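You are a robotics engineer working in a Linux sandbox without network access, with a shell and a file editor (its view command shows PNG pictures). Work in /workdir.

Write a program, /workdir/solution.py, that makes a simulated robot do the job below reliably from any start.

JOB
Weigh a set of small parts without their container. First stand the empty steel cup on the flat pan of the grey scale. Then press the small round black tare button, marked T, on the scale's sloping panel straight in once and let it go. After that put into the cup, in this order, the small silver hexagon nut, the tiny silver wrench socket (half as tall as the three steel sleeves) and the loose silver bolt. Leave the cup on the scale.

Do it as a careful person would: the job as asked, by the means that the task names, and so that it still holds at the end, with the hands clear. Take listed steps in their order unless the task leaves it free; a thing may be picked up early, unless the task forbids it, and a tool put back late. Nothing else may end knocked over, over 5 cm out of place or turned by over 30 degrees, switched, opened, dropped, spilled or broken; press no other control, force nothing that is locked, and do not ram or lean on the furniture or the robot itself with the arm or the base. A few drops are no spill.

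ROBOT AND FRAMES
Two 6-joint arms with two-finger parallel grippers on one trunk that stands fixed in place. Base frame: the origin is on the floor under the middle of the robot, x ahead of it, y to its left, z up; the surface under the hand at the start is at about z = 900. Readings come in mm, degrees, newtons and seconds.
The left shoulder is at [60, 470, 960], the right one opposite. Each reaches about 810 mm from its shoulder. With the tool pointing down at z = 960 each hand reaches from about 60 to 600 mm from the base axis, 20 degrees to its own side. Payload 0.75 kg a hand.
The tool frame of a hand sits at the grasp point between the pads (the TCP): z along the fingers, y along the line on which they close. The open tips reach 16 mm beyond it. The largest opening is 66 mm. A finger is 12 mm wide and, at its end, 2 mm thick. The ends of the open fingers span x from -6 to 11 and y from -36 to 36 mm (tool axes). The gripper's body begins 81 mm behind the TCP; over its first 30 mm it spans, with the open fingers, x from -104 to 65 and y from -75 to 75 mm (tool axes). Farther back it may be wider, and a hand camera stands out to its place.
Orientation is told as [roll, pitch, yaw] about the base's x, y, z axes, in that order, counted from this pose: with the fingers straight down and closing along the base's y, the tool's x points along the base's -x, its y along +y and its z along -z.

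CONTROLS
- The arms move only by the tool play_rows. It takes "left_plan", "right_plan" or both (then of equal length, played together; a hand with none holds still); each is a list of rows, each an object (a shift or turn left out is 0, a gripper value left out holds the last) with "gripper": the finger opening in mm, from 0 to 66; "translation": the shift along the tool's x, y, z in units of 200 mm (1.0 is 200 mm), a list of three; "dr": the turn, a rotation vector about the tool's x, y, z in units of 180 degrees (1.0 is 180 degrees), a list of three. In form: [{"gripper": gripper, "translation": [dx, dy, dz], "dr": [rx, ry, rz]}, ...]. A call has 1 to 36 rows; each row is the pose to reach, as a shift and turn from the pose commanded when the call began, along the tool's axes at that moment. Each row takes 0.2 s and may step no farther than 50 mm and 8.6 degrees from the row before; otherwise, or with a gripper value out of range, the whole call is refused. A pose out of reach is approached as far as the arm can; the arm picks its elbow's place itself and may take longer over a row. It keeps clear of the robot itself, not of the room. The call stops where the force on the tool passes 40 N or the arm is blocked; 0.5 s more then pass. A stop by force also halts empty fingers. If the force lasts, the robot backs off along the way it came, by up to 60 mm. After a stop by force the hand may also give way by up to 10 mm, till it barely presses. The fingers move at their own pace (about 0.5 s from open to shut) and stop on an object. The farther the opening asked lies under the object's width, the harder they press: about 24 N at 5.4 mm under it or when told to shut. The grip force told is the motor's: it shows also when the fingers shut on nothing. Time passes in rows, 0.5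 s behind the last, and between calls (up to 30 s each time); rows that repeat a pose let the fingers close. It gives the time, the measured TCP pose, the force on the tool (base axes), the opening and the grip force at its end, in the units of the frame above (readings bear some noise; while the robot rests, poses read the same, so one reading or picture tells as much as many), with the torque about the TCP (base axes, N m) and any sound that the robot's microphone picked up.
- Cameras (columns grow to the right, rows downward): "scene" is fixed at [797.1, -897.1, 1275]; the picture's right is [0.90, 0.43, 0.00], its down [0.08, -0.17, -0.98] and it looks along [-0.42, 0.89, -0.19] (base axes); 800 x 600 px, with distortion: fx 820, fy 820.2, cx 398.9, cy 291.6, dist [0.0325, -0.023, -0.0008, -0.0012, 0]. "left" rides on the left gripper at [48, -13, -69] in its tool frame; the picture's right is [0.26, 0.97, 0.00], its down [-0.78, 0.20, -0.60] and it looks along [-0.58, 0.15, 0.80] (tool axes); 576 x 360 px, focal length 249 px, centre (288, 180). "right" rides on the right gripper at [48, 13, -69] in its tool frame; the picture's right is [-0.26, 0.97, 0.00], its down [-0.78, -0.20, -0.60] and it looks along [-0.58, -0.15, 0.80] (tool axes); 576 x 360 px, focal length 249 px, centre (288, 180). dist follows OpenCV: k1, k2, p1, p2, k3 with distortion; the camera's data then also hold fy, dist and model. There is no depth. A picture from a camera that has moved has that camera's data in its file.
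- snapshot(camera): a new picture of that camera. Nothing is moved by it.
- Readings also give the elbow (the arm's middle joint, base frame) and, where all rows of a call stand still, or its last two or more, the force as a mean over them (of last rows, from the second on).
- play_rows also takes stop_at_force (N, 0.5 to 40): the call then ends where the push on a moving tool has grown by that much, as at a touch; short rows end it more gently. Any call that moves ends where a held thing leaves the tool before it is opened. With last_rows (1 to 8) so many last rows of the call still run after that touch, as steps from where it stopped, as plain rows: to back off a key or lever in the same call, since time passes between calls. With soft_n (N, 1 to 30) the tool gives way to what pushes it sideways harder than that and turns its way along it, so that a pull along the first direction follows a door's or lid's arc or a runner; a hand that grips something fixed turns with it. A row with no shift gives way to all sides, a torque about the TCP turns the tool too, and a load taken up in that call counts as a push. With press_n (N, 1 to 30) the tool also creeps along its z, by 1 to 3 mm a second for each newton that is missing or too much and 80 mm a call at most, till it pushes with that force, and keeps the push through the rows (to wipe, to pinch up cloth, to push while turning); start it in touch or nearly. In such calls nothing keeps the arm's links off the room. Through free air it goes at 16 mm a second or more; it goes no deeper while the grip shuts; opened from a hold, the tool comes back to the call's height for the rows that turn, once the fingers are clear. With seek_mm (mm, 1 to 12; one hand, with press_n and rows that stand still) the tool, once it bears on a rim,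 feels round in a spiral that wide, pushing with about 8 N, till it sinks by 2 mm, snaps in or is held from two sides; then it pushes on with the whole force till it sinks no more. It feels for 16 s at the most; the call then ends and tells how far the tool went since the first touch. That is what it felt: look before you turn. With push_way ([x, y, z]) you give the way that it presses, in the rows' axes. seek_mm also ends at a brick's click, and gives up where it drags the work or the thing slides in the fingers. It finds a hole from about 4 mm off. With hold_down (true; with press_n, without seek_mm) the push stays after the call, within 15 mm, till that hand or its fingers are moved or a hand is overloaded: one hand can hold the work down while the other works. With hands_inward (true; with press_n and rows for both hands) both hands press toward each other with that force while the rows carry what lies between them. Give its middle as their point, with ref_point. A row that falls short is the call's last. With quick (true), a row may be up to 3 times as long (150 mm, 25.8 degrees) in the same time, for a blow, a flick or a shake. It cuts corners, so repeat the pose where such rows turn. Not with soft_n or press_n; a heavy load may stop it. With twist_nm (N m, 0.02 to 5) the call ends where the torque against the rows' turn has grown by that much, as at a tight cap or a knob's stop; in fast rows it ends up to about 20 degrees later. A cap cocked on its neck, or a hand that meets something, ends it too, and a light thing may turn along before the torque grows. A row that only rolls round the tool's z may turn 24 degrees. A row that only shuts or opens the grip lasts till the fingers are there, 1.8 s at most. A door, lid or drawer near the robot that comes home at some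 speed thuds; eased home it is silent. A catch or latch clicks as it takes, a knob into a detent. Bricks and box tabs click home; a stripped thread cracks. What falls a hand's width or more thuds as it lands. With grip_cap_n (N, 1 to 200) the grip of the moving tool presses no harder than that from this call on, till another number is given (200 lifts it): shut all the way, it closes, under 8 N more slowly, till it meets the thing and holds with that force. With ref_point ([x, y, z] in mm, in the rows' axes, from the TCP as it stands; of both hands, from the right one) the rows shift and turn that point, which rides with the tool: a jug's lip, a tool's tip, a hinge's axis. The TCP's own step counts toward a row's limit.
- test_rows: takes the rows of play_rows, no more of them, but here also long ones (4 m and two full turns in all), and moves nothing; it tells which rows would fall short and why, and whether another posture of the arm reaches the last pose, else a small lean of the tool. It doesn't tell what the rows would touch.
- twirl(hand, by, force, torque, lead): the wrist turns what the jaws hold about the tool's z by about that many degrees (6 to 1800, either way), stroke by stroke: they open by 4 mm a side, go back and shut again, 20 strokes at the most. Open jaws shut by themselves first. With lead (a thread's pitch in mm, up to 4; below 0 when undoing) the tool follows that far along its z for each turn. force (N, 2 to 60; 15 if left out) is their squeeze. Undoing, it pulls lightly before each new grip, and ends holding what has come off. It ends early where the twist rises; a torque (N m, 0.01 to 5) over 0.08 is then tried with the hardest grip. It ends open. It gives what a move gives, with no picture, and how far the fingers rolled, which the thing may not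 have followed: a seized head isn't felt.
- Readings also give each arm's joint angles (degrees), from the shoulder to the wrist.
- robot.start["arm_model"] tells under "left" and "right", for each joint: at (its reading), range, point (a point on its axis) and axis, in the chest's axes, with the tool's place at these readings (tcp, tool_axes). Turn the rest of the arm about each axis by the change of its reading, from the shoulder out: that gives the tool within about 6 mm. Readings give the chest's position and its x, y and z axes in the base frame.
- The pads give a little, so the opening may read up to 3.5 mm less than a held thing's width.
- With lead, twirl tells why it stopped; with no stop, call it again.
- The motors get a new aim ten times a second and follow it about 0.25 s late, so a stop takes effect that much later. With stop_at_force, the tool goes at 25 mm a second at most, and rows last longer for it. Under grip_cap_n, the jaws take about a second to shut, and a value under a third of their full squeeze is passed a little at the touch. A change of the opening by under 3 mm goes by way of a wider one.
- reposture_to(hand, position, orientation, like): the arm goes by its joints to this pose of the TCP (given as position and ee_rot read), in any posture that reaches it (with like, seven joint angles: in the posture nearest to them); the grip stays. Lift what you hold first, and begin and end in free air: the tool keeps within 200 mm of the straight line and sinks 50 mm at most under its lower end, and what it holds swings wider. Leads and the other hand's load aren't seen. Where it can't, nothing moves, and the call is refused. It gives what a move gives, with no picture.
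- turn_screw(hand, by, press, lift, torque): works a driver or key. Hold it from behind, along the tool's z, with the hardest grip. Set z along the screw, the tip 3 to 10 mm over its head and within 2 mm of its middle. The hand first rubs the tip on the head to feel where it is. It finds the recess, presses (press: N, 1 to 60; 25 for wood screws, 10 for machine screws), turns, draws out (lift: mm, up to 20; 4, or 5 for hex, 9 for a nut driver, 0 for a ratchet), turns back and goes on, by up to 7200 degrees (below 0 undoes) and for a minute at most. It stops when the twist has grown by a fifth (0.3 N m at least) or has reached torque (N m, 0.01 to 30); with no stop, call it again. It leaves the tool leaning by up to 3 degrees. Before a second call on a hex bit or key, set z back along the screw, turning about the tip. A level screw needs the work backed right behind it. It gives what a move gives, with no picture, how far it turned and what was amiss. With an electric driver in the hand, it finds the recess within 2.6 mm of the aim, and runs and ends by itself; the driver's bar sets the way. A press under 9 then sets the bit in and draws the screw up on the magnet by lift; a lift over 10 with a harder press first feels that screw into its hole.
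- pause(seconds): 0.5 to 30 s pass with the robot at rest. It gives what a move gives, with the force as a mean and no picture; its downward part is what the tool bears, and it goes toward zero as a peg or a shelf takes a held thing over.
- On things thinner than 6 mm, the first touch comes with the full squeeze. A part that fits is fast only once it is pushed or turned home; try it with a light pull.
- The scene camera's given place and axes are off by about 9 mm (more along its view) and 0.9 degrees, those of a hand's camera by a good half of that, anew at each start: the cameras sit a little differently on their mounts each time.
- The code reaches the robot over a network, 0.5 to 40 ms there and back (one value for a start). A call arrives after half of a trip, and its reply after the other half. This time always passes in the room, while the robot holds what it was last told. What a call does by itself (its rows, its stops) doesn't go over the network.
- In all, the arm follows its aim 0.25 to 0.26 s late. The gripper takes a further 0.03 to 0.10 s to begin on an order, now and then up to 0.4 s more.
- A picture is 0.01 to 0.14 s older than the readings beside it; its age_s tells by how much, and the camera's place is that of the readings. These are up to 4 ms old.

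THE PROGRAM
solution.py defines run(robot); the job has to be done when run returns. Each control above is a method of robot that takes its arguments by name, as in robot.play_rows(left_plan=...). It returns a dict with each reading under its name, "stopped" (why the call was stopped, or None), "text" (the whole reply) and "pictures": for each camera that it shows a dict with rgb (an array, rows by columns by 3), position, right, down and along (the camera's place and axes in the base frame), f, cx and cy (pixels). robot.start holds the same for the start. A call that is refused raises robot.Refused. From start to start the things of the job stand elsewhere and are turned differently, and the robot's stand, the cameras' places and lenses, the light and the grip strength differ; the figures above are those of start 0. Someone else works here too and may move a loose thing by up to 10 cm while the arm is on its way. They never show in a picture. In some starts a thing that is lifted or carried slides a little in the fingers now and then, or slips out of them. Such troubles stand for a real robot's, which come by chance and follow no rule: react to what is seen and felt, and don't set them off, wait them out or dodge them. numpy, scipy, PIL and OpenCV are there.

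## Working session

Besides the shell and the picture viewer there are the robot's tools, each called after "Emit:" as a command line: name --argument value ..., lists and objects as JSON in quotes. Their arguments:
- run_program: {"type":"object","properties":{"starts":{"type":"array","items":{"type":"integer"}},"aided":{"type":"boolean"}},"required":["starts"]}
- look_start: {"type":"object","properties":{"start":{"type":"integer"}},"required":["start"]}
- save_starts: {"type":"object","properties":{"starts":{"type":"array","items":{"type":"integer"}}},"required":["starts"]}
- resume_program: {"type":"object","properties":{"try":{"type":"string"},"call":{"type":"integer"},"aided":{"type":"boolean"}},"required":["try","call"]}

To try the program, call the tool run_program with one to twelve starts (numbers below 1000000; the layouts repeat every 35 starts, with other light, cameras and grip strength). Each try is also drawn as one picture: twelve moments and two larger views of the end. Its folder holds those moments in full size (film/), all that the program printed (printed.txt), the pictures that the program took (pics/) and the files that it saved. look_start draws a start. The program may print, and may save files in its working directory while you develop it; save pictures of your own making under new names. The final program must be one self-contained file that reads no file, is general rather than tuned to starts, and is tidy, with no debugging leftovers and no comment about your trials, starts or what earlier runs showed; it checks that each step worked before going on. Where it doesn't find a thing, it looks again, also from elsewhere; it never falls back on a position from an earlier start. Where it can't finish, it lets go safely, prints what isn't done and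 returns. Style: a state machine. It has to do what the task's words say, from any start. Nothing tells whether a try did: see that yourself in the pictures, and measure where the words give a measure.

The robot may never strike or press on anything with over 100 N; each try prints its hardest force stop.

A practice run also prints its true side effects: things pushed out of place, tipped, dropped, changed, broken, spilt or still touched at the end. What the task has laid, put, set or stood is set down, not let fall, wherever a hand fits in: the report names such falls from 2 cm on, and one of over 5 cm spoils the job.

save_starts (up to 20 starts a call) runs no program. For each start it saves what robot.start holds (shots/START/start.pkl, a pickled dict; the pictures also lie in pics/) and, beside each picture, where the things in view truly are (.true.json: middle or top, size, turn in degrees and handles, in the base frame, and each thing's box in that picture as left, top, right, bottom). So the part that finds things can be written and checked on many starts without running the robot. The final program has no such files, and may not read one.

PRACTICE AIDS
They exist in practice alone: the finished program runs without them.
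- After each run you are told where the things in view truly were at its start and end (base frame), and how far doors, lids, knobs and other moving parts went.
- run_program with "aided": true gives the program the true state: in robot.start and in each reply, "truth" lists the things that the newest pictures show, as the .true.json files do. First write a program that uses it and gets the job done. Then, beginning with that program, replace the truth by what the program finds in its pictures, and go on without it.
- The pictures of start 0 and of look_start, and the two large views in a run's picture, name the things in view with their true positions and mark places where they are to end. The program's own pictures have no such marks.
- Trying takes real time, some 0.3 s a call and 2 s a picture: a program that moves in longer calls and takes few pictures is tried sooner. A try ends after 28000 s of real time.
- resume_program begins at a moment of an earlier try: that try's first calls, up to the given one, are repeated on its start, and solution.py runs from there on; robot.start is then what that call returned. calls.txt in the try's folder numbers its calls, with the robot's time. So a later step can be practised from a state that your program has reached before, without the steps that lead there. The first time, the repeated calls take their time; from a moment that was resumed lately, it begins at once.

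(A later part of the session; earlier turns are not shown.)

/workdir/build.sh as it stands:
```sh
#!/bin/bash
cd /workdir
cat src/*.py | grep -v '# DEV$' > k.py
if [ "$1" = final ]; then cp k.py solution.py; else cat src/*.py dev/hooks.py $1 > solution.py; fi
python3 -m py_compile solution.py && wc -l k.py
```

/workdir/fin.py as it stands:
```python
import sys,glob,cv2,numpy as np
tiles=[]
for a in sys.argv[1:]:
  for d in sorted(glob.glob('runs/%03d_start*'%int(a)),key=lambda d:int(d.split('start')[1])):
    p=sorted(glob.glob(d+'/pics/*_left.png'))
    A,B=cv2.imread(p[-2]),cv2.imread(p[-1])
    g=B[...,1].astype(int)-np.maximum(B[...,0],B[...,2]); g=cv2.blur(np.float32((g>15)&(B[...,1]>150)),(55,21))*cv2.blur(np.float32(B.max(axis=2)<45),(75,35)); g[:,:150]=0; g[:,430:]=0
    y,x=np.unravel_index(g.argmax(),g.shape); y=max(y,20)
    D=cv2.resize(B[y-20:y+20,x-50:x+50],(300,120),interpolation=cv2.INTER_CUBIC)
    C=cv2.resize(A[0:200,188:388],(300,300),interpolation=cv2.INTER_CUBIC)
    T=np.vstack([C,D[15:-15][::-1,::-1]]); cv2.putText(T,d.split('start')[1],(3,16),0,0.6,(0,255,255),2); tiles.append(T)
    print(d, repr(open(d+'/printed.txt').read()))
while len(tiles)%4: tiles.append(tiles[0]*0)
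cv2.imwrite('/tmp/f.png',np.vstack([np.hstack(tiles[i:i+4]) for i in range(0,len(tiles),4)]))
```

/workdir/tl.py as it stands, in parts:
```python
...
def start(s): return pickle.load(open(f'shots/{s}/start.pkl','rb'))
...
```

```bash
cd /workdir && ./build.sh final && cmp solution.py final_v1.py; awk "/State.APPROACH \['nut'/,/State.FILL/" runs/025_start1025/trace.txt | cut -c1-260; cat dev/hooks.py | head -60
```

```text
1306 k.py
===== State.APPROACH ['nut', 'socket', 'bolt'] call 67 cpu 96
plans 0.00 [322.6 207.1 915.   -0.    0.   39.1] 151.81 [314.3 199.  912.9  45.1  -5.8 164.4]
  68 l 17 [322.6 207.1 995.   -0.    0.   39.1] err [-0.2 -1.3  0.6  0.4  0.1  0.1] F [ 1. -2.  7.] gap 66.00 t 148.50
grip 66.00 -> 66.00 0.10 err [-0.3 -1.2  0.4  0.4  0.1  0.1]
  look 25 
fit nut was [319.6 207.4 908.   -6. ] [ 0.5 -0.1  0.   4.8] 0.88 true [315.0, 209.0, 904.0]
adjust [-1.6  0.3 -0.2  2.4 -2.4  5.3] [ 0.3  0.3  0.2 -2.7  0.6 -2.4] n 33 miss [0.3 0.7 0.8] [0.5]
grip 36.00 -> 35.90 0.10 err [-0.3 -1.  -1.   0.1  0.1  0.1]
  72 l 3 [322.9 207.2 975.   -0.    0.   43.8] err [-0.3 -0.3  0.  -0.   0.1 -0.3] F [ 0. -2.  7.] gap 35.90 t 151.70
  73 l 4 [322.9 207.2 951.   -0.    0.   43.8] err [ 0.4 -0.1 -0.4  0.4 -0.  -0. ] F [ 1. -2.  6.] gap 35.90 t 153.20
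  look 26 
fit nut was [319.9 207.3 908.   -1.2] [0.5 0.3 0.  0. ] 0.92 true [315.0, 209.0, 904.0]
adjust [-1.6  0.3 -0.1  2.5 -2.4  5.3] [ 0.3  0.3  0.2 -2.7  0.6 -2.4] n 34 miss [0.3 0.7 0.8] [0.7]
===== State.GRASP ['nut', 'socket', 'bolt'] call 74 cpu 97
  75 l 2 [323.1 207.3 941.   -0.    0.   43.8] err [-0.1  0.1  0.8  0.2  0.   0.2] F [ 1. -3.  7.] gap 35.90 t 154.50
  76 l 3 [323.1 207.3 924.   -0.    0.   43.8] err [-0.   0.   0.8  0.2 -0.   0.2] F [ 1. -3.  7.] gap 35.90 t 155.80
  77 l 3 [323.1 207.3 915.   -0.    0.   43.8] err [-0.1  0.2  0.3  0.  -0.   0.1] F [ 2. -3.  9.] gap 35.90 t 157.10
grip 0 -> 15.40 33.30 err [-0.1  0.6  0.2 -0.1  0.   0. ]
load [ 2.9 -0.  11.2] [ 0.  0. -1.]
  look 27 TRUE nut [315.0, 210.0, 904.0] y-122.0 t0  INHAND [ 8.3  1.9 11. ]
  80 l 5 [323.1 207.3 949.   -0.    0.   43.8] err [ 0.7  0.2 -0.7  0.1  0.   0.2] F [ -0.   1. -10.] gap 15.40 t 159.90
  look 28 TRUE nut [315.0, 209.0, 937.0] y-121.0 t0  INHAND [ 8.2  1.3 11. ]
===== State.CHOOSE ['nut', 'socket', 'bolt'] call 81 cpu 97
===== State.FILL ['nut', 'socket', 'bolt'] call 81 cpu 97


import pickle as _pk, traceback as _tb, time as _time
from PIL import Image as _Im, ImageDraw as _Dr
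np.set_printoptions(precision=1, suppress=True, linewidth=220)
_out = open('trace.txt', 'w', buffering=1); _LOOKS = []; _MOVES = []; _CROPS = []; _TR = {}; _STATE = ['']; _N = [0]
def trace(*a):
    if a[0] == '=====': _STATE[0] = a[1].name + ' ' + ' '.join(a[2][:1]); a = a + ('call', _N[0], 'cpu %.0f' % _time.process_time())
    print(*[('%.2f' % x if isinstance(x, float) else x) for x in a], file=_out)
def trace_call(arm, r):
    _N[0] += 1
    if r['stopped'] or r.get('heard'): trace('  EVENT call', _N[0], 't', r['time'], 'at', arm.pose, 'gap', arm.gap, (r['stopped'] or '')[:150], r.get('heard', ''))
def trace_move(arm, poses, r):
    _MOVES.append(dict(n=_N[0], side=arm.side, aim=arm.aim, wanted=arm.wanted, slack=arm.slack, joints=arm.joints, trim=arm.trim, reply={k: v for k, v in r.items() if k != 'truth'}, rows=len(poses), err=arm.pose - poses[-1], goal=poses[-1], tag=_STATE[0]))
    trace(' ', _N[0], arm.side[0], len(poses), poses[-1], 'err', arm.pose - poses[-1], 'F', np.array(r[arm.side + '_ft_force']).round(), 'gap', arm.gap, 't', r['time'])
def trace_display(look, g):
    J = _Im.new('RGB', (130, 130)); J.paste(_Im.fromarray(np.uint8(g)).resize((130, 66)), (0, 30)); _Dr.Draw(J).text((2, 1), '%d %s' % (look.index, _STATE[0]), fill=(255, 255, 0)); _CROPS.append(J)
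def trace_look(look, r):
    _N[0] += 1; look.index = len(_LOOKS); look.tag = _STATE[0]; look.gap = look.arm.gap; look.truth = r.get('truth', []); _LOOKS.append(look); ch = []
    for t in look.truth:
        n = {'steel cup': 'cup', 'parts scale tare button': 'button'}.get(t['name'], t['name'])
        if n in ('cup', 'nut', 'socket', 'bolt', 'button'):
            v = (t['centre'], t.get('yaw'), t.get('tilt'), t.get('now'))
            if _TR.get(n) != v: ch.append('%s %s y%s t%s %s' % (n, *v[:3], v[3] or ''))
            _TR[n] = v
            p, A = forward(look.joints + look.arm.offsets, look.arm.shoulder)
            if look.gap < 22 and length(t['centre'] - p) < 60 and n == _STATE[0].split()[-1]: ch.append('INHAND %s' % ((t['centre'] - p) @ A))
    trace('  look', look.index, 'TRUE' if ch else '', *ch)
def _crop(look, shape, spot, text, n=130):
    v = look.view(); u = v.project(spot[:3]); s = n / 2 / (shape.radius * 1.5 * v.pixels_per_mm(spot[:3])); A = np.array([[s, 0, n / 2 - s * u[0]], [0, s, n / 2 - s * u[1]]])
    J = cv2.warpAffine(v.rgb, A, (n, n), flags=cv2.INTER_CUBIC)
    for u in v.project(shape.placed(spot[None], v.eye)[0][0])[shape.kinds != QUIET]: cv2.circle(J, tuple(int(x) for x in np.clip((A @ np.r_[u, 1]) * 16, -1e5, 1e5)), 12, (255, 0, 0), -1, cv2.LINE_AA, 4)
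    J = _Im.fromarray(J); _Dr.Draw(J).text((2, 1), '%d %s' % (look.index, text), fill=(255, 255, 0)); _CROPS.append(J)
def trace_groups(groups):
    if not groups: return trace('groups none')
    shape = groups[0][1][0].shape
    trace('groups', shape.name, *['%.2f%s %s %s |' % (e, ' TIPPED' * (g[0].shape in TIPPED.values()), g[0].spot.round(), ','.join('%d:%.2f' % (f.look.index, f.match) for f in g[:3])) for e, g in groups[:4 if shape is SLEEVE else 2]], 'true', _TR.get(shape.name, [''])[0])
    _crop(groups[0][1][0].look, shape, groups[0][1][0].spot, 'ev %.2f' % groups[0][0])
def trace_fit(mark, look, found):
    trace('fit', mark.shape.name, 'was', mark.spot, *['%s %.2f' % (s - mark.spot, m) for s, m in found[:2]], 'true', _TR.get(mark.shape.name, [''])[0])
    _crop(look, mark.shape, found[0][0] if found else mark.spot, '%.2f' % found[0][1] if found else 'none')
_run = run
def run(robot):
    try: _run(robot)
    except Exception: print(_tb.format_exc()[-600:]); trace(_tb.format_exc())
    finally:
        trace('end cpu', _time.process_time())
        _pk.dump([dict(side=l.arm.side, picture=dict(l.picture, rgb=cv2.imencode('.png', l.picture['rgb'])[1]), joints=l.joints, gap=l.gap, truth=l.truth, tag=l.tag, offsets=l.arm.offsets, mount=l.arm.mount, shoulder=l.arm.shoulder) for l in _LOOKS], open('looks.pkl', 'wb'))
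        _pk.dump(_MOVES, open('moves.pkl', 'wb'))
        M = _Im.new('RGB', (130 * 12, 130 * max(1, (len(_CROPS) + 11) // 12)))
        for k, J in enumerate(_CROPS): M.paste(J, (130 * (k % 12), 130 * (k // 12)))
        M.save('fits.png')
```

```bash
cd /workdir && sed -n 70,82p runs/024_start1025/calls.txt; cat > solution.py <<'E'
def run(robot):
    print(robot.start["text"][:420])
    for _ in range(2):
        r = robot.play_rows(left_plan=[{"gripper": 0}])
        print(r["stopped"], r["left_position"], r["left_ft_force"], r["left_finger_gap"], r["left_finger_force"])
E
```

```text
70 154.3 s play_rows
71 154.4 s snapshot
72 155.7 s play_rows
73 156.9 s play_rows
74 158.2 s play_rows
75 159.1 s play_rows
76 159.8 s play_rows
77 161.7 s play_rows
78 170.4 s play_rows
79 178.1 s play_rows
80 181.6 s play_rows
81 181.6 s snapshot
82 183.4 s play_rows
```

Emit:
resume_program --try "024_start1025" --call 75

```text
start 1025: the program ran to its end; ended at 160 s after 2 calls; force stops 1, the hardest at 40 N; side effects: nut is still touched; picture: runs/026_start1025/film.png
truly, at the start (base frame, mm): steel cup middle [524.0, 61.0, 925.0], turned -12.0 degrees; parts scale pan top [560.0, 350.0, 1005.0], turned -90.0 degrees; parts scale tare button middle [396.0, 290.0, 964.0], slid to -0.0 (shut 0.0, open 2.0); nut middle [315.0, 209.0, 904.0], turned -124.0 degrees; socket middle [339.0, 104.0, 914.0], turned 10.0 degrees; bolt middle [434.0, 63.0, 909.0], turned 11.0 degrees; parts scale middle [540.0, 350.0, 1110.0], turned -90.0 degrees; vee block middle [625.0, -480.0, 944.0], turned -86.0 degrees; vee block middle [610.0, -325.0, 922.0], turned -2.0 degrees; hand brush middle [389.0, 650.0, 939.0], turned 0.0 degrees; right bench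 drawer middle [494.0, -469.0, 754.0], slid to 0.0 (shut 0.0, open 360.0)
truly, at the end (base frame, mm): steel cup middle [523.0, 348.0, 1030.0], turned 13.0 degrees; parts scale pan top [560.0, 350.0, 1005.0], turned -90.0 degrees; parts scale tare button middle [396.0, 290.0, 964.0], slid to -0.0 (shut 0.0, open 2.0); nut middle [315.0, 210.0, 904.0], turned -122.0 degrees; socket middle [339.0, 104.0, 914.0], turned 10.0 degrees; bolt middle [434.0, 63.0, 909.0], turned 11.0 degrees; left bench drawer middle [494.0, 321.0, 754.0], slid to 0.0 (shut 0.0, open 360.0); parts scale middle [540.0, 350.0, 1110.0], turned -90.0 degrees; vee block middle [625.0, -480.0, 944.0], turned -86.0 degrees; oil brush middle [670.0, 20.0, 907.0], turned 0.0 degrees; cracked sleeve middle [598.0, -110.0, 927.0], turned -50.0 degrees; right bench drawer middle [494.0, -469.0, 754.0], slid to 0.0 (shut 0.0, open 360.0); setup block middle [615.0, -725.0, 934.0], turned 2.0 degrees
truly, parts that move: parts scale tare button slides from 0 (shut) to 2 (open) mm: -0 at the start, -0 to 2 on the way, -0 at the end; right bench drawer slides from 0 (shut) to 360 (open) mm: 0 at the start, 0 to 0 on the way, 0 at the end; left bench drawer slides from 0 (shut) to 360 (open) mm: 0 at the start, 0 to 0 on the way, 0 at the end; ink pad lid turns from 0 (shut) to 175 (open) degrees: -0 at the start, -0 to -0 on the way, -0 at the end
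time: 159.1
left_position: [318.8, 216.6, 916.5]
left_ee_rot: [0.3, 2.8, 4.7]
left_ft_force: [1.8, -2.0, 1.6]
left_mean force: [2.0, 0.19, 13.29]
left_ft_torque: [-0.17, -0.23, -0.08]
left_finger_gap: 15.4
left_finger_force: 33.3
left_joint angles: [43.4, 7.9, 0.0, 108.3, 2.1, 65.8, 47.1]
left_elbow: [133.2, 401.0, 1249.1]
right_position: [312.5, -470.9, 1147.9]
right_ee_rot: [12.6, -7.3, -60.8]
right_ft_force: [0.4,
None [318.8, 216.6, 916.5] [0.8, -2.2, 1.2] 15.4 33.4
None [318.7, 216.6, 916.5] [2.1, -1.9, 2.4] 15.4 33.2
```

```bash
cd /workdir && ./build.sh final && cmp solution.py final_v1.py && echo restored
```

```text
1306 k.py
restored
```

Emit:
run_program --starts '[52001,73412,90457,131313,246810,314159,480023,577215,662607,867530]'

```text
start 52001: the program ran to its end; ended at 413 s after 204 calls; force stops 0; side effects: none; picture: runs/027_start52001/film.png
truly, at the start (base frame, mm): steel cup middle [574.0, 167.0, 925.0], turned -161.0 degrees; parts scale pan top [510.0, 400.0, 1005.0], turned -90.0 degrees; parts scale tare button middle [346.0, 340.0, 964.0], slid to -0.0 (shut 0.0, open 2.0); nut middle [346.0, 127.0, 904.0], turned -63.0 degrees; socket middle [450.0, 164.0, 914.0], turned 52.0 degrees; bolt middle [461.0, -66.0, 909.0], turned -119.0 degrees; parts scale middle [490.0, 400.0, 1110.0], turned -90.0 degrees; vee block middle [575.0, -430.0, 944.0], turned -86.0 degrees; setup block middle [565.0, -675.0, 934.0], turned 2.0 degrees; vee block middle [560.0, -275.0, 922.0], turned -2.0 degrees; steel sleeve middle [550.0, -180.0, 927.0], turned -90.0 degrees
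truly, at the end (base frame, mm): steel cup middle [471.0, 393.0, 1030.0], turned -147.0 degrees; parts scale pan top [510.0, 400.0, 1005.0], turned -90.0 degrees; parts scale tare button middle [346.0, 340.0, 964.0], slid to -0.0 (shut 0.0, open 2.0); parts scale middle [490.0, 400.0, 1110.0], turned -90.0 degrees; hand brush middle [339.0, 700.0, 939.0], turned 0.0 degrees; vee block middle [575.0, -430.0, 944.0], turned -86.0 degrees; setup block middle [565.0, -675.0, 934.0], turned 2.0 degrees; vee block middle [560.0, -275.0, 922.0], turned -2.0 degrees; wire wheel deburrer plug middle [600.0, 737.0, 985.0], turned 0.0 degrees; steel sleeve middle [550.0, -180.0, 927.0], turned -90.0 degrees
truly, parts that move: parts scale tare button slides from 0 (shut) to 2 (open) mm: -0 at the start, -0 to 2 on the way, -0 at the end; left bench drawer slides from 0 (shut) to 360 (open) mm: 0 at the start, 0 to 0 on the way, 0 at the end; ink pad lid turns from 0 (shut) to 175 (open) degrees: -0 at the start, -0 to -0 on the way, -0 at the end; right bench drawer slides from 0 (shut) to 360 (open) mm: 0 at the start, 0 to 0 on the way, 0 at the end; deburrer power button slides from 0 (shut) to 4 (open) mm: -0 at the start, -0 to -0 on the way, -0 at the end; wire wheel turns from 0 (shut) to 360 (open) degrees: 0 at the start, 0 to 0 on the way, 0 at the end
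approach: the nut is not where it was
grasp: stopped in row 9 (right hand): the held thing left the tool; the commanded pose is now the measured one

start 73412: the program ran to its end; ended at 350 s after 171 calls; force stops 0; side effects: none; picture: runs/027_start73412/film.png
truly, at the start (base frame, mm): steel cup middle [353.0, 47.0, 925.0], turned -103.0 degrees; parts scale pan top [510.0, 300.0, 1005.0], turned -90.0 degrees; parts scale tare button middle [346.0, 240.0, 964.0], slid to -0.0 (shut 0.0, open 2.0); nut middle [277.0, 55.0, 904.0], turned -45.0 degrees; socket middle [427.0, 5.0, 914.0], turned 27.0 degrees; bolt middle [491.0, -80.0, 909.0], turned 104.0 degrees; parts scale middle [490.0, 300.0, 1110.0], turned -90.0 degrees; vee block middle [575.0, -530.0, 944.0], turned -86.0 degrees; vee block middle [560.0, -375.0, 922.0], turned -2.0 degrees; steel sleeve middle [550.0, -280.0, 927.0], turned -90.0 degrees; steel sleeve middle [555.0, -220.0, 927.0], turned -70.0 degrees; right bench drawer middle [444.0, -519.0, 754.0], slid to 0.0 (shut 0.0, open 360.0); hand brush middle [339.0, 600.0, 939.0], turned 0.0 degrees; left bench drawer middle [444.0, 271.0, 754.0], slid to 0.0 (shut 0.0, open 360.0)
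truly, at the end (base frame, mm): steel cup middle [477.0, 300.0, 1030.0], turned -68.0 degrees; parts scale pan top [510.0, 300.0, 1005.0], turned -90.0 degrees; parts scale tare button middle [346.0, 240.0, 964.0], slid to -0.0 (shut 0.0, open 2.0); hand brush middle [339.0, 600.0, 939.0], turned 0.0 degrees; parts scale middle [490.0, 300.0, 1110.0], turned -90.0 degrees; vee block middle [575.0, -530.0, 944.0], turned -86.0 degrees; vee block middle [560.0, -375.0, 922.0], turned -2.0 degrees; wire wheel deburrer plug middle [600.0, 637.0, 985.0], turned 0.0 degrees; steel sleeve middle [550.0, -280.0, 927.0], turned -90.0 degrees; steel sleeve middle [555.0, -220.0, 927.0], turned -70.0 degrees; wire wheel deburrer cord middle [682.0, 555.0, 908.0]
truly, parts that move: parts scale tare button slides from 0 (shut) to 2 (open) mm: -0 at the start, -0 to 2 on the way, -0 at the end; right bench drawer slides from 0 (shut) to 360 (open) mm: 0 at the start, 0 to 0 on the way, 0 at the end; left bench drawer slides from 0 (shut) to 360 (open) mm: 0 at the start, 0 to 0 on the way, 0 at the end; ink pad lid turns from 0 (shut) to 175 (open) degrees: -0 at the start, -0 to -0 on the way, -0 at the end; deburrer power button slides from 0 (shut) to 4 (open) mm: -0 at the start, -0 to -0 on the way, -0 at the end; wire wheel turns from 0 (shut) to 360 (open) degrees: 0 at the start, 0 to 0 on the way, 0 at the end

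start 90457: the program ran to its end; ended at 354 s after 170 calls; force stops 0; side effects: none; picture: runs/027_start90457/film.png
truly, at the start (base frame, mm): steel cup middle [353.0, 47.0, 925.0], turned -103.0 degrees; parts scale pan top [510.0, 300.0, 1005.0], turned -90.0 degrees; parts scale tare button middle [346.0, 240.0, 964.0], slid to -0.0 (shut 0.0, open 2.0); nut middle [277.0, 55.0, 904.0], turned -45.0 degrees; socket middle [427.0, 5.0, 914.0], turned 27.0 degrees; bolt middle [491.0, -80.0, 909.0], turned 104.0 degrees; parts scale middle [490.0, 300.0, 1110.0], turned -90.0 degrees; vee block middle [575.0, -530.0, 944.0], turned -86.0 degrees; vee block middle [560.0, -375.0, 922.0], turned -2.0 degrees; steel sleeve middle [550.0, -280.0, 927.0], turned -90.0 degrees; steel sleeve middle [555.0, -220.0, 927.0], turned -70.0 degrees; left bench drawer middle [444.0, 271.0, 754.0], slid to 0.0 (shut 0.0, open 360.0); hand brush middle [339.0, 600.0, 939.0], turned 0.0 degrees
truly, at the end (base frame, mm): steel cup middle [473.0, 306.0, 1030.0], turned -68.0 degrees; parts scale pan top [510.0, 300.0, 1005.0], turned -90.0 degrees; parts scale tare button middle [346.0, 240.0, 964.0], slid to -0.0 (shut 0.0, open 2.0); hand brush middle [339.0, 600.0, 939.0], turned 0.0 degrees; parts scale middle [490.0, 300.0, 1110.0], turned -90.0 degrees; vee block middle [575.0, -530.0, 944.0], turned -86.0 degrees; vee block middle [560.0, -375.0, 922.0], turned -2.0 degrees; wire wheel deburrer plug middle [600.0, 637.0, 985.0], turned 0.0 degrees; steel sleeve middle [550.0, -280.0, 927.0], turned -90.0 degrees; steel sleeve middle [555.0, -220.0, 927.0], turned -70.0 degrees; wire wheel deburrer cord middle [682.0, 555.0, 908.0]
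truly, parts that move: parts scale tare button slides from 0 (shut) to 2 (open) mm: -0 at the start, -0 to 2.1 on the way, -0 at the end; left bench drawer slides from 0 (shut) to 360 (open) mm: 0 at the start, 0 to 0 on the way, 0 at the end; ink pad lid turns from 0 (shut) to 175 (open) degrees: -0 at the start, -0 to -0 on the way, -0 at the end; deburrer power button slides from 0 (shut) to 4 (open) mm: -0 at the start, -0 to -0 on the way, -0 at the end

start 131313: the program ran to its end; ended at 317 s after 149 calls; force stops 0; side effects: none; picture: runs/027_start131313/film.png
truly, at the start (base frame, mm): steel cup middle [523.0, 158.0, 925.0], turned 135.0 degrees; parts scale pan top [510.0, 400.0, 1005.0], turned -90.0 degrees; parts scale tare button middle [346.0, 340.0, 964.0], slid to -0.0 (shut 0.0, open 2.0); nut middle [392.0, 186.0, 904.0], turned 79.0 degrees; socket middle [398.0, 129.0, 914.0], turned 132.0 degrees; bolt middle [390.0, -10.0, 909.0], turned -43.0 degrees; parts scale middle [490.0, 400.0, 1110.0], turned -90.0 degrees; vee block middle [575.0, -430.0, 944.0], turned -86.0 degrees; setup block middle [565.0, -675.0, 934.0], turned 2.0 degrees; steel sleeve middle [550.0, -180.0, 927.0], turned -90.0 degrees
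truly, at the end (base frame, mm): steel cup middle [474.0, 404.0, 1030.0], turned 164.0 degrees; parts scale pan top [510.0, 400.0, 1005.0], turned -90.0 degrees; parts scale tare button middle [346.0, 340.0, 964.0], slid to -0.0 (shut 0.0, open 2.0); parts scale middle [490.0, 400.0, 1110.0], turned -90.0 degrees; hand brush middle [339.0, 700.0, 939.0], turned 0.0 degrees; vee block middle [575.0, -430.0, 944.0], turned -86.0 degrees; setup block middle [565.0, -675.0, 934.0], turned 2.0 degrees; wire wheel deburrer plug middle [600.0, 737.0, 985.0], turned 0.0 degrees; steel sleeve middle [550.0, -180.0, 927.0], turned -90.0 degrees
truly, parts that move: parts scale tare button slides from 0 (shut) to 2 (open) mm: -0 at the start, -0 to 2 on the way, -0 at the end; deburrer power button slides from 0 (shut) to 4 (open) mm: -0 at the start, -0 to -0 on the way, -0 at the end; wire wheel turns from 0 (shut) to 360 (open) degrees: 0 at the start, 0 to 0 on the way, 0 at the end; ink pad lid turns from 0 (shut) to 175 (open) degrees: -0 at the start, -0 to -0 on the way, -0 at the end

start 246810: the program ran to its end; ended at 343 s after 168 calls; force stops 0; side effects: none; picture: runs/027_start246810/film.png
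truly, at the start (base frame, mm): steel cup middle [539.0, 41.0, 925.0], turned -101.0 degrees; parts scale pan top [610.0, 400.0, 1005.0], turned -90.0 degrees; parts scale tare button middle [446.0, 340.0, 964.0], slid to -0.0 (shut 0.0, open 2.0); nut middle [404.0, 24.0, 904.0], turned 6.0 degrees; socket middle [439.0, 90.0, 914.0], turned 94.0 degrees; bolt middle [460.0, 14.0, 909.0], turned -74.0 degrees; parts scale middle [590.0, 400.0, 1110.0], turned -90.0 degrees; vee block middle [675.0, -430.0, 944.0], turned -86.0 degrees
truly, at the end (base frame, mm): steel cup middle [571.0, 403.0, 1030.0], turned -69.0 degrees; parts scale pan top [610.0, 400.0, 1005.0], turned -90.0 degrees; parts scale tare button middle [446.0, 340.0, 964.0], slid to -0.0 (shut 0.0, open 2.0); bolt middle [571.0, 404.0, 1027.0], turned 157.0 degrees; parts scale middle [590.0, 400.0, 1110.0], turned -90.0 degrees; vee block middle [675.0, -430.0, 944.0], turned -86.0 degrees
truly, parts that move: parts scale tare button slides from 0 (shut) to 2 (open) mm: -0 at the start, -0 to 2 on the way, -0 at the end; left bench drawer slides from 0 (shut) to 360 (open) mm: 0 at the start, 0 to 0 on the way, 0 at the end; ink pad lid turns from 0 (shut) to 175 (open) degrees: -0 at the start, -0 to -0 on the way, -0 at the end; deburrer power button slides from 0 (shut) to 4 (open) mm: -0 at the start, -0 to -0 on the way, -0 at the end; wire wheel turns from 0 (shut) to 360 (open) degrees: 0 at the start, 0 to 0 on the way, 0 at the end; right bench drawer slides from 0 (shut) to 360 (open) mm: 0 at the start, 0 to 0 on the way, 0 at the end
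approach: the bolt is not where it was

start 314159: the program ran to its end; ended at 372 s after 174 calls; force stops 0; side effects: none; picture: runs/027_start314159/film.png
truly, at the start (base frame, mm): steel cup middle [517.0, 65.0, 925.0], turned -78.0 degrees; parts scale pan top [560.0, 350.0, 1005.0], turned -90.0 degrees; parts scale tare button middle [396.0, 290.0, 964.0], slid to -0.0 (shut 0.0, open 2.0); nut middle [383.0, 99.0, 904.0], turned 143.0 degrees; socket middle [441.0, 106.0, 914.0], turned 133.0 degrees; bolt middle [532.0, -16.0, 909.0], turned 15.0 degrees; parts scale middle [540.0, 350.0, 1110.0], turned -90.0 degrees; vee block middle [625.0, -480.0, 944.0], turned -86.0 degrees; vee block middle [610.0, -325.0, 922.0], turned -2.0 degrees; right bench drawer middle [494.0, -469.0, 754.0], slid to 0.0 (shut 0.0, open 360.0); steel sleeve middle [600.0, -230.0, 927.0], turned -90.0 degrees
truly, at the end (base frame, mm): steel cup middle [520.0, 350.0, 1030.0], turned -55.0 degrees; parts scale pan top [560.0, 350.0, 1005.0], turned -90.0 degrees; parts scale tare button middle [396.0, 290.0, 964.0], slid to -0.0 (shut 0.0, open 2.0); hand brush middle [389.0, 650.0, 939.0], turned 0.0 degrees; parts scale middle [540.0, 350.0, 1110.0], turned -90.0 degrees; vee block middle [625.0, -480.0, 944.0], turned -86.0 degrees; wire wheel deburrer plug middle [650.0, 687.0, 985.0], turned 0.0 degrees; steel sleeve middle [600.0, -230.0, 927.0], turned -90.0 degrees
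truly, parts that move: parts scale tare button slides from 0 (shut) to 2 (open) mm: -0 at the start, -0 to 2 on the way, -0 at the end; right bench drawer slides from 0 (shut) to 360 (open) mm: 0 at the start, 0 to 0 on the way, 0 at the end; left bench drawer slides from 0 (shut) to 360 (open) mm: 0 at the start, 0 to 0 on the way, 0 at the end; ink pad lid turns from 0 (shut) to 175 (open) degrees: -0 at the start, -0 to -0 on the way, -0 at the end; wire wheel turns from 0 (shut) to 360 (open) degrees: 0 at the start, 0 to 0 on the way, 0 at the end

start 480023: the program ran to its end; ended at 336 s after 162 calls; force stops 0; side effects: none; picture: runs/027_start480023/film.png
truly, at the start (base frame, mm): steel cup middle [496.0, 177.0, 925.0], turned 94.0 degrees; parts scale pan top [510.0, 400.0, 1005.0], turned -90.0 degrees; parts scale tare button middle [346.0, 340.0, 964.0], slid to -0.0 (shut 0.0, open 2.0); nut middle [268.0, 220.0, 904.0], turned -86.0 degrees; socket middle [398.0, 133.0, 914.0], turned 62.0 degrees; bolt middle [398.0, -45.0, 909.0], turned 17.0 degrees; parts scale middle [490.0, 400.0, 1110.0], turned -90.0 degrees; vee block middle [575.0, -430.0, 944.0], turned -86.0 degrees; vee block middle [560.0, -275.0, 922.0], turned -2.0 degrees; hand brush middle [339.0, 700.0, 939.0], turned 0.0 degrees; setup block middle [565.0, -675.0, 934.0], turned 2.0 degrees; right bench drawer middle [444.0, -419.0, 754.0], slid to 0.0 (shut 0.0, open 360.0); left bench drawer middle [444.0, 371.0, 754.0], slid to 0.0 (shut 0.0, open 360.0); steel sleeve middle [550.0, -180.0, 927.0], turned -90.0 degrees
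truly, at the end (base frame, mm): steel cup middle [475.0, 400.0, 1030.0], turned 118.0 degrees; parts scale pan top [510.0, 400.0, 1005.0], turned -90.0 degrees; parts scale tare button middle [346.0, 340.0, 964.0], slid to -0.0 (shut 0.0, open 2.0); parts scale middle [490.0, 400.0, 1110.0], turned -90.0 degrees; hand brush middle [339.0, 700.0, 939.0], turned 0.0 degrees; vee block middle [575.0, -430.0, 944.0], turned -86.0 degrees; vee block middle [560.0, -275.0, 922.0], turned -2.0 degrees; setup block middle [565.0, -675.0, 934.0], turned 2.0 degrees; right bench drawer middle [444.0, -419.0, 754.0], slid to 0.0 (shut 0.0, open 360.0); wire wheel deburrer plug middle [600.0, 737.0, 985.0], turned 0.0 degrees; left bench drawer middle [444.0, 371.0, 754.0], slid to 0.0 (shut 0.0, open 360.0); steel sleeve middle [550.0, -180.0, 927.0], turned -90.0 degrees
truly, parts that move: parts scale tare button slides from 0 (shut) to 2 (open) mm: -0 at the start, -0 to 2.1 on the way, -0 at the end; right bench drawer slides from 0 (shut) to 360 (open) mm: 0 at the start, 0 to 0 on the way, 0 at the end; left bench drawer slides from 0 (shut) to 360 (open) mm: 0 at the start, 0 to 0 on the way, 0 at the end; ink pad lid turns from 0 (shut) to 175 (open) degrees: -0 at the start, -0 to -0 on the way, -0 at the end
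approach: the socket is not where it was

start 577215: the program ran to its end; ended at 330 s after 151 calls; force stops 0; side effects: none; picture: runs/027_start577215/film.png
truly, at the start (base frame, mm): steel cup middle [553.0, 114.0, 925.0], turned 74.0 degrees; parts scale pan top [560.0, 350.0, 1005.0], turned -90.0 degrees; parts scale tare button middle [396.0, 290.0, 964.0], slid to -0.0 (shut 0.0, open 2.0); nut middle [450.0, 128.0, 904.0], turned 175.0 degrees; socket middle [490.0, -82.0, 914.0], turned 126.0 degrees; bolt middle [507.0, -20.0, 909.0], turned 11.0 degrees; parts scale middle [540.0, 350.0, 1110.0], turned -90.0 degrees; vee block middle [625.0, -480.0, 944.0], turned -86.0 degrees; vee block middle [610.0, -325.0, 922.0], turned -2.0 degrees; right bench drawer middle [494.0, -469.0, 754.0], slid to 0.0 (shut 0.0, open 360.0); steel sleeve middle [600.0, -230.0, 927.0], turned -90.0 degrees
truly, at the end (base frame, mm): steel cup middle [520.0, 348.0, 1030.0], turned 91.0 degrees; parts scale pan top [560.0, 350.0, 1005.0], turned -90.0 degrees; parts scale tare button middle [396.0, 290.0, 964.0], slid to -0.0 (shut 0.0, open 2.0); hand brush middle [389.0, 650.0, 939.0], turned 0.0 degrees; parts scale middle [540.0, 350.0, 1110.0], turned -90.0 degrees; vee block middle [625.0, -480.0, 944.0], turned -86.0 degrees; vee block middle [610.0, -325.0, 922.0], turned -2.0 degrees; right bench drawer middle [494.0, -469.0, 754.0], slid to 0.0 (shut 0.0, open 360.0); wire wheel deburrer plug middle [650.0, 687.0, 985.0], turned 0.0 degrees; steel sleeve middle [600.0, -230.0, 927.0], turned -90.0 degrees; setup block middle [615.0, -725.0, 934.0], turned 2.0 degrees
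truly, parts that move: parts scale tare button slides from 0 (shut) to 2 (open) mm: -0 at the start, -0 to 2 on the way, -0 at the end; right bench drawer slides from 0 (shut) to 360 (open) mm: 0 at the start, 0 to 0 on the way, 0 at the end; left bench drawer slides from 0 (shut) to 360 (open) mm: 0 at the start, 0 to 0 on the way, 0 at the end; ink pad lid turns from 0 (shut) to 175 (open) degrees: -0 at the start, -0 to -0 on the way, -0 at the end; deburrer power button slides from 0 (shut) to 4 (open) mm: -0 at the start, -0 to -0 on the way, -0 at the end

start 662607: the program ran to its end; ended at 315 s after 151 calls; force stops 0; side effects: none; picture: runs/027_start662607/film.png
truly, at the start (base frame, mm): steel cup middle [516.0, 190.0, 925.0], turned -8.0 degrees; parts scale pan top [560.0, 450.0, 1005.0], turned -90.0 degrees; parts scale tare button middle [396.0, 390.0, 964.0], slid to -0.0 (shut 0.0, open 2.0); nut middle [505.0, 260.0, 904.0], turned 3.0 degrees; socket middle [402.0, 85.0, 914.0], turned 12.0 degrees; bolt middle [503.0, 23.0, 909.0], turned -159.0 degrees; parts scale middle [540.0, 450.0, 1110.0], turned -90.0 degrees; vee block middle [625.0, -380.0, 944.0], turned -86.0 degrees; setup block middle [615.0, -625.0, 934.0], turned 2.0 degrees
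truly, at the end (base frame, mm): steel cup middle [523.0, 453.0, 1030.0], turned 23.0 degrees; parts scale pan top [560.0, 450.0, 1005.0], turned -90.0 degrees; parts scale tare button middle [396.0, 390.0, 964.0], slid to -0.0 (shut 0.0, open 2.0); nut middle [524.0, 441.0, 1013.0], turned -140.0 degrees; socket middle [535.0, 467.0, 1023.0], turned 17.0 degrees; bolt middle [523.0, 449.0, 1030.0], turned -17.0 degrees; parts scale middle [540.0, 450.0, 1110.0], turned -90.0 degrees; hand brush middle [389.0, 750.0, 939.0], turned 0.0 degrees; vee block middle [625.0, -380.0, 944.0], turned -86.0 degrees; setup block middle [615.0, -625.0, 934.0], turned 2.0 degrees; vee block middle [610.0, -225.0, 922.0], turned -2.0 degrees
truly, parts that move: parts scale tare button slides from 0 (shut) to 2 (open) mm: -0 at the start, -0 to 2 on the way, -0 at the end; left bench drawer slides from 0 (shut) to 360 (open) mm: 0 at the start, 0 to 0 on the way, 0 at the end; ink pad lid turns from 0 (shut) to 175 (open) degrees: -0 at the start, -0 to -0 on the way, -0 at the end; deburrer power button slides from 0 (shut) to 4 (open) mm: -0 at the start, -0 to -0 on the way, -0 at the end

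start 867530: the program ran to its end; ended at 317 s after 150 calls; force stops 0; side effects: none; picture: runs/027_start867530/film.png
truly, at the start (base frame, mm): steel cup middle [581.0, 162.0, 925.0], turned -95.0 degrees; parts scale pan top [510.0, 400.0, 1005.0], turned -90.0 degrees; parts scale tare button middle [346.0, 340.0, 964.0], slid to -0.0 (shut 0.0, open 2.0); nut middle [390.0, 96.0, 904.0], turned -81.0 degrees; socket middle [294.0, 35.0, 914.0], turned 25.0 degrees; bolt middle [507.0, 15.0, 909.0], turned 157.0 degrees; parts scale middle [490.0, 400.0, 1110.0], turned -90.0 degrees; vee block middle [575.0, -430.0, 944.0], turned -86.0 degrees; setup block middle [565.0, -675.0, 934.0], turned 2.0 degrees; vee block middle [560.0, -275.0, 922.0], turned -2.0 degrees; steel sleeve middle [550.0, -180.0, 927.0], turned -90.0 degrees
truly, at the end (base frame, mm): steel cup middle [472.0, 404.0, 1030.0], turned -72.0 degrees; parts scale pan top [510.0, 400.0, 1005.0], turned -90.0 degrees; parts scale tare button middle [346.0, 340.0, 964.0], slid to -0.0 (shut 0.0, open 2.0); parts scale middle [490.0, 400.0, 1110.0], turned -90.0 degrees; hand brush middle [339.0, 700.0, 939.0], turned 0.0 degrees; vee block middle [575.0, -430.0, 944.0], turned -86.0 degrees; setup block middle [565.0, -675.0, 934.0], turned 2.0 degrees; vee block middle [560.0, -275.0, 922.0], turned -2.0 degrees; wire wheel deburrer plug middle [600.0, 737.0, 985.0], turned 0.0 degrees; steel sleeve middle [550.0, -180.0, 927.0], turned -90.0 degrees
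truly, parts that move: parts scale tare button slides from 0 (shut) to 2 (open) mm: -0 at the start, -0 to 2 on the way, -0 at the end; ink pad lid turns from 0 (shut) to 175 (open) degrees: -0 at the start, -0 to -0 on the way, -0 at the end; deburrer power button slides from 0 (shut) to 4 (open) mm: -0 at the start, -0 to -0 on the way, -0 at the end
```

```bash
cd /workdir && python3 fin.py 27 >/dev/null; R="runs/022_* runs/023_* runs/024_* runs/027_*"; for p in 'not where it was' 'left the tool' 'Not done' 'check:|tare:'; do echo "$p: $(for d in $R; do grep -lE "$p" $d/printed.txt; done | wc -l)"; done; for d in $R; do cmp $d/solution.py solution.py; done; python3 - <<'E'
import glob,cv2,numpy as np
F=cv2.imread('/tmp/f.png')
p=sorted(glob.glob('runs/027_start52001/pics/*_right.png'))[-8:]
t=[]
for f in p:
    I=cv2.resize(cv2.imread(f)[:300,138:438],(150,150)); cv2.putText(I,'52001 '+f.split('/')[-1][:-4],(2,12),0,0.4,(0,255,255),1); t.append(I)
F[780:1080,600:]=np.vstack([np.hstack(t[:4]),np.hstack(t[4:])]); cv2.imwrite('/tmp/f.png',F)
E
```

```text
not where it was: 16
left the tool: 5
Not done: 0
check:|tare:: 0
```

View /tmp/f.png

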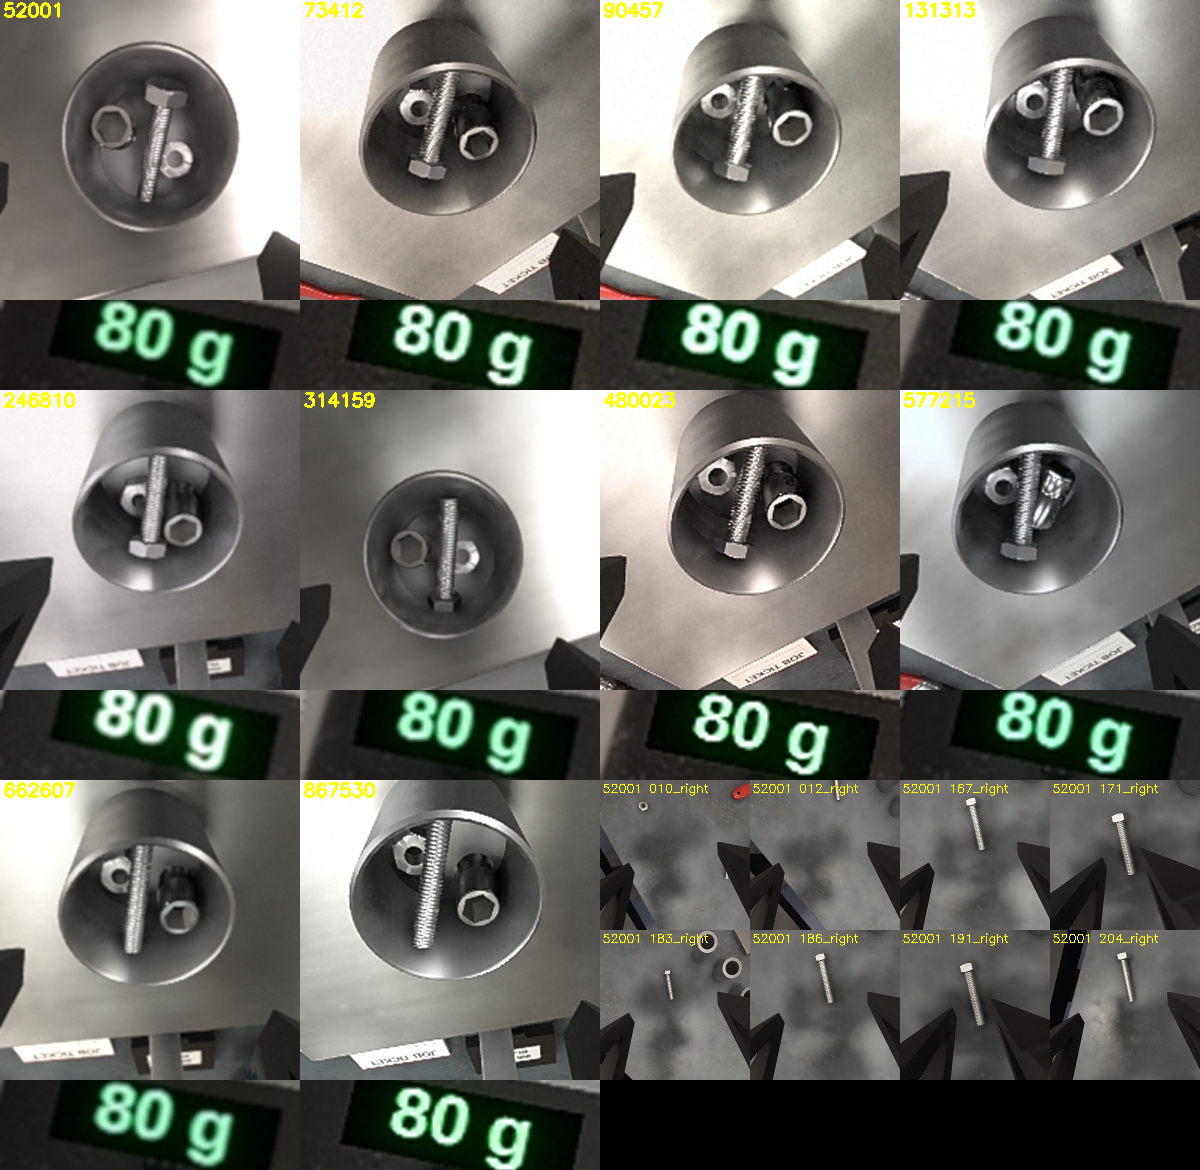

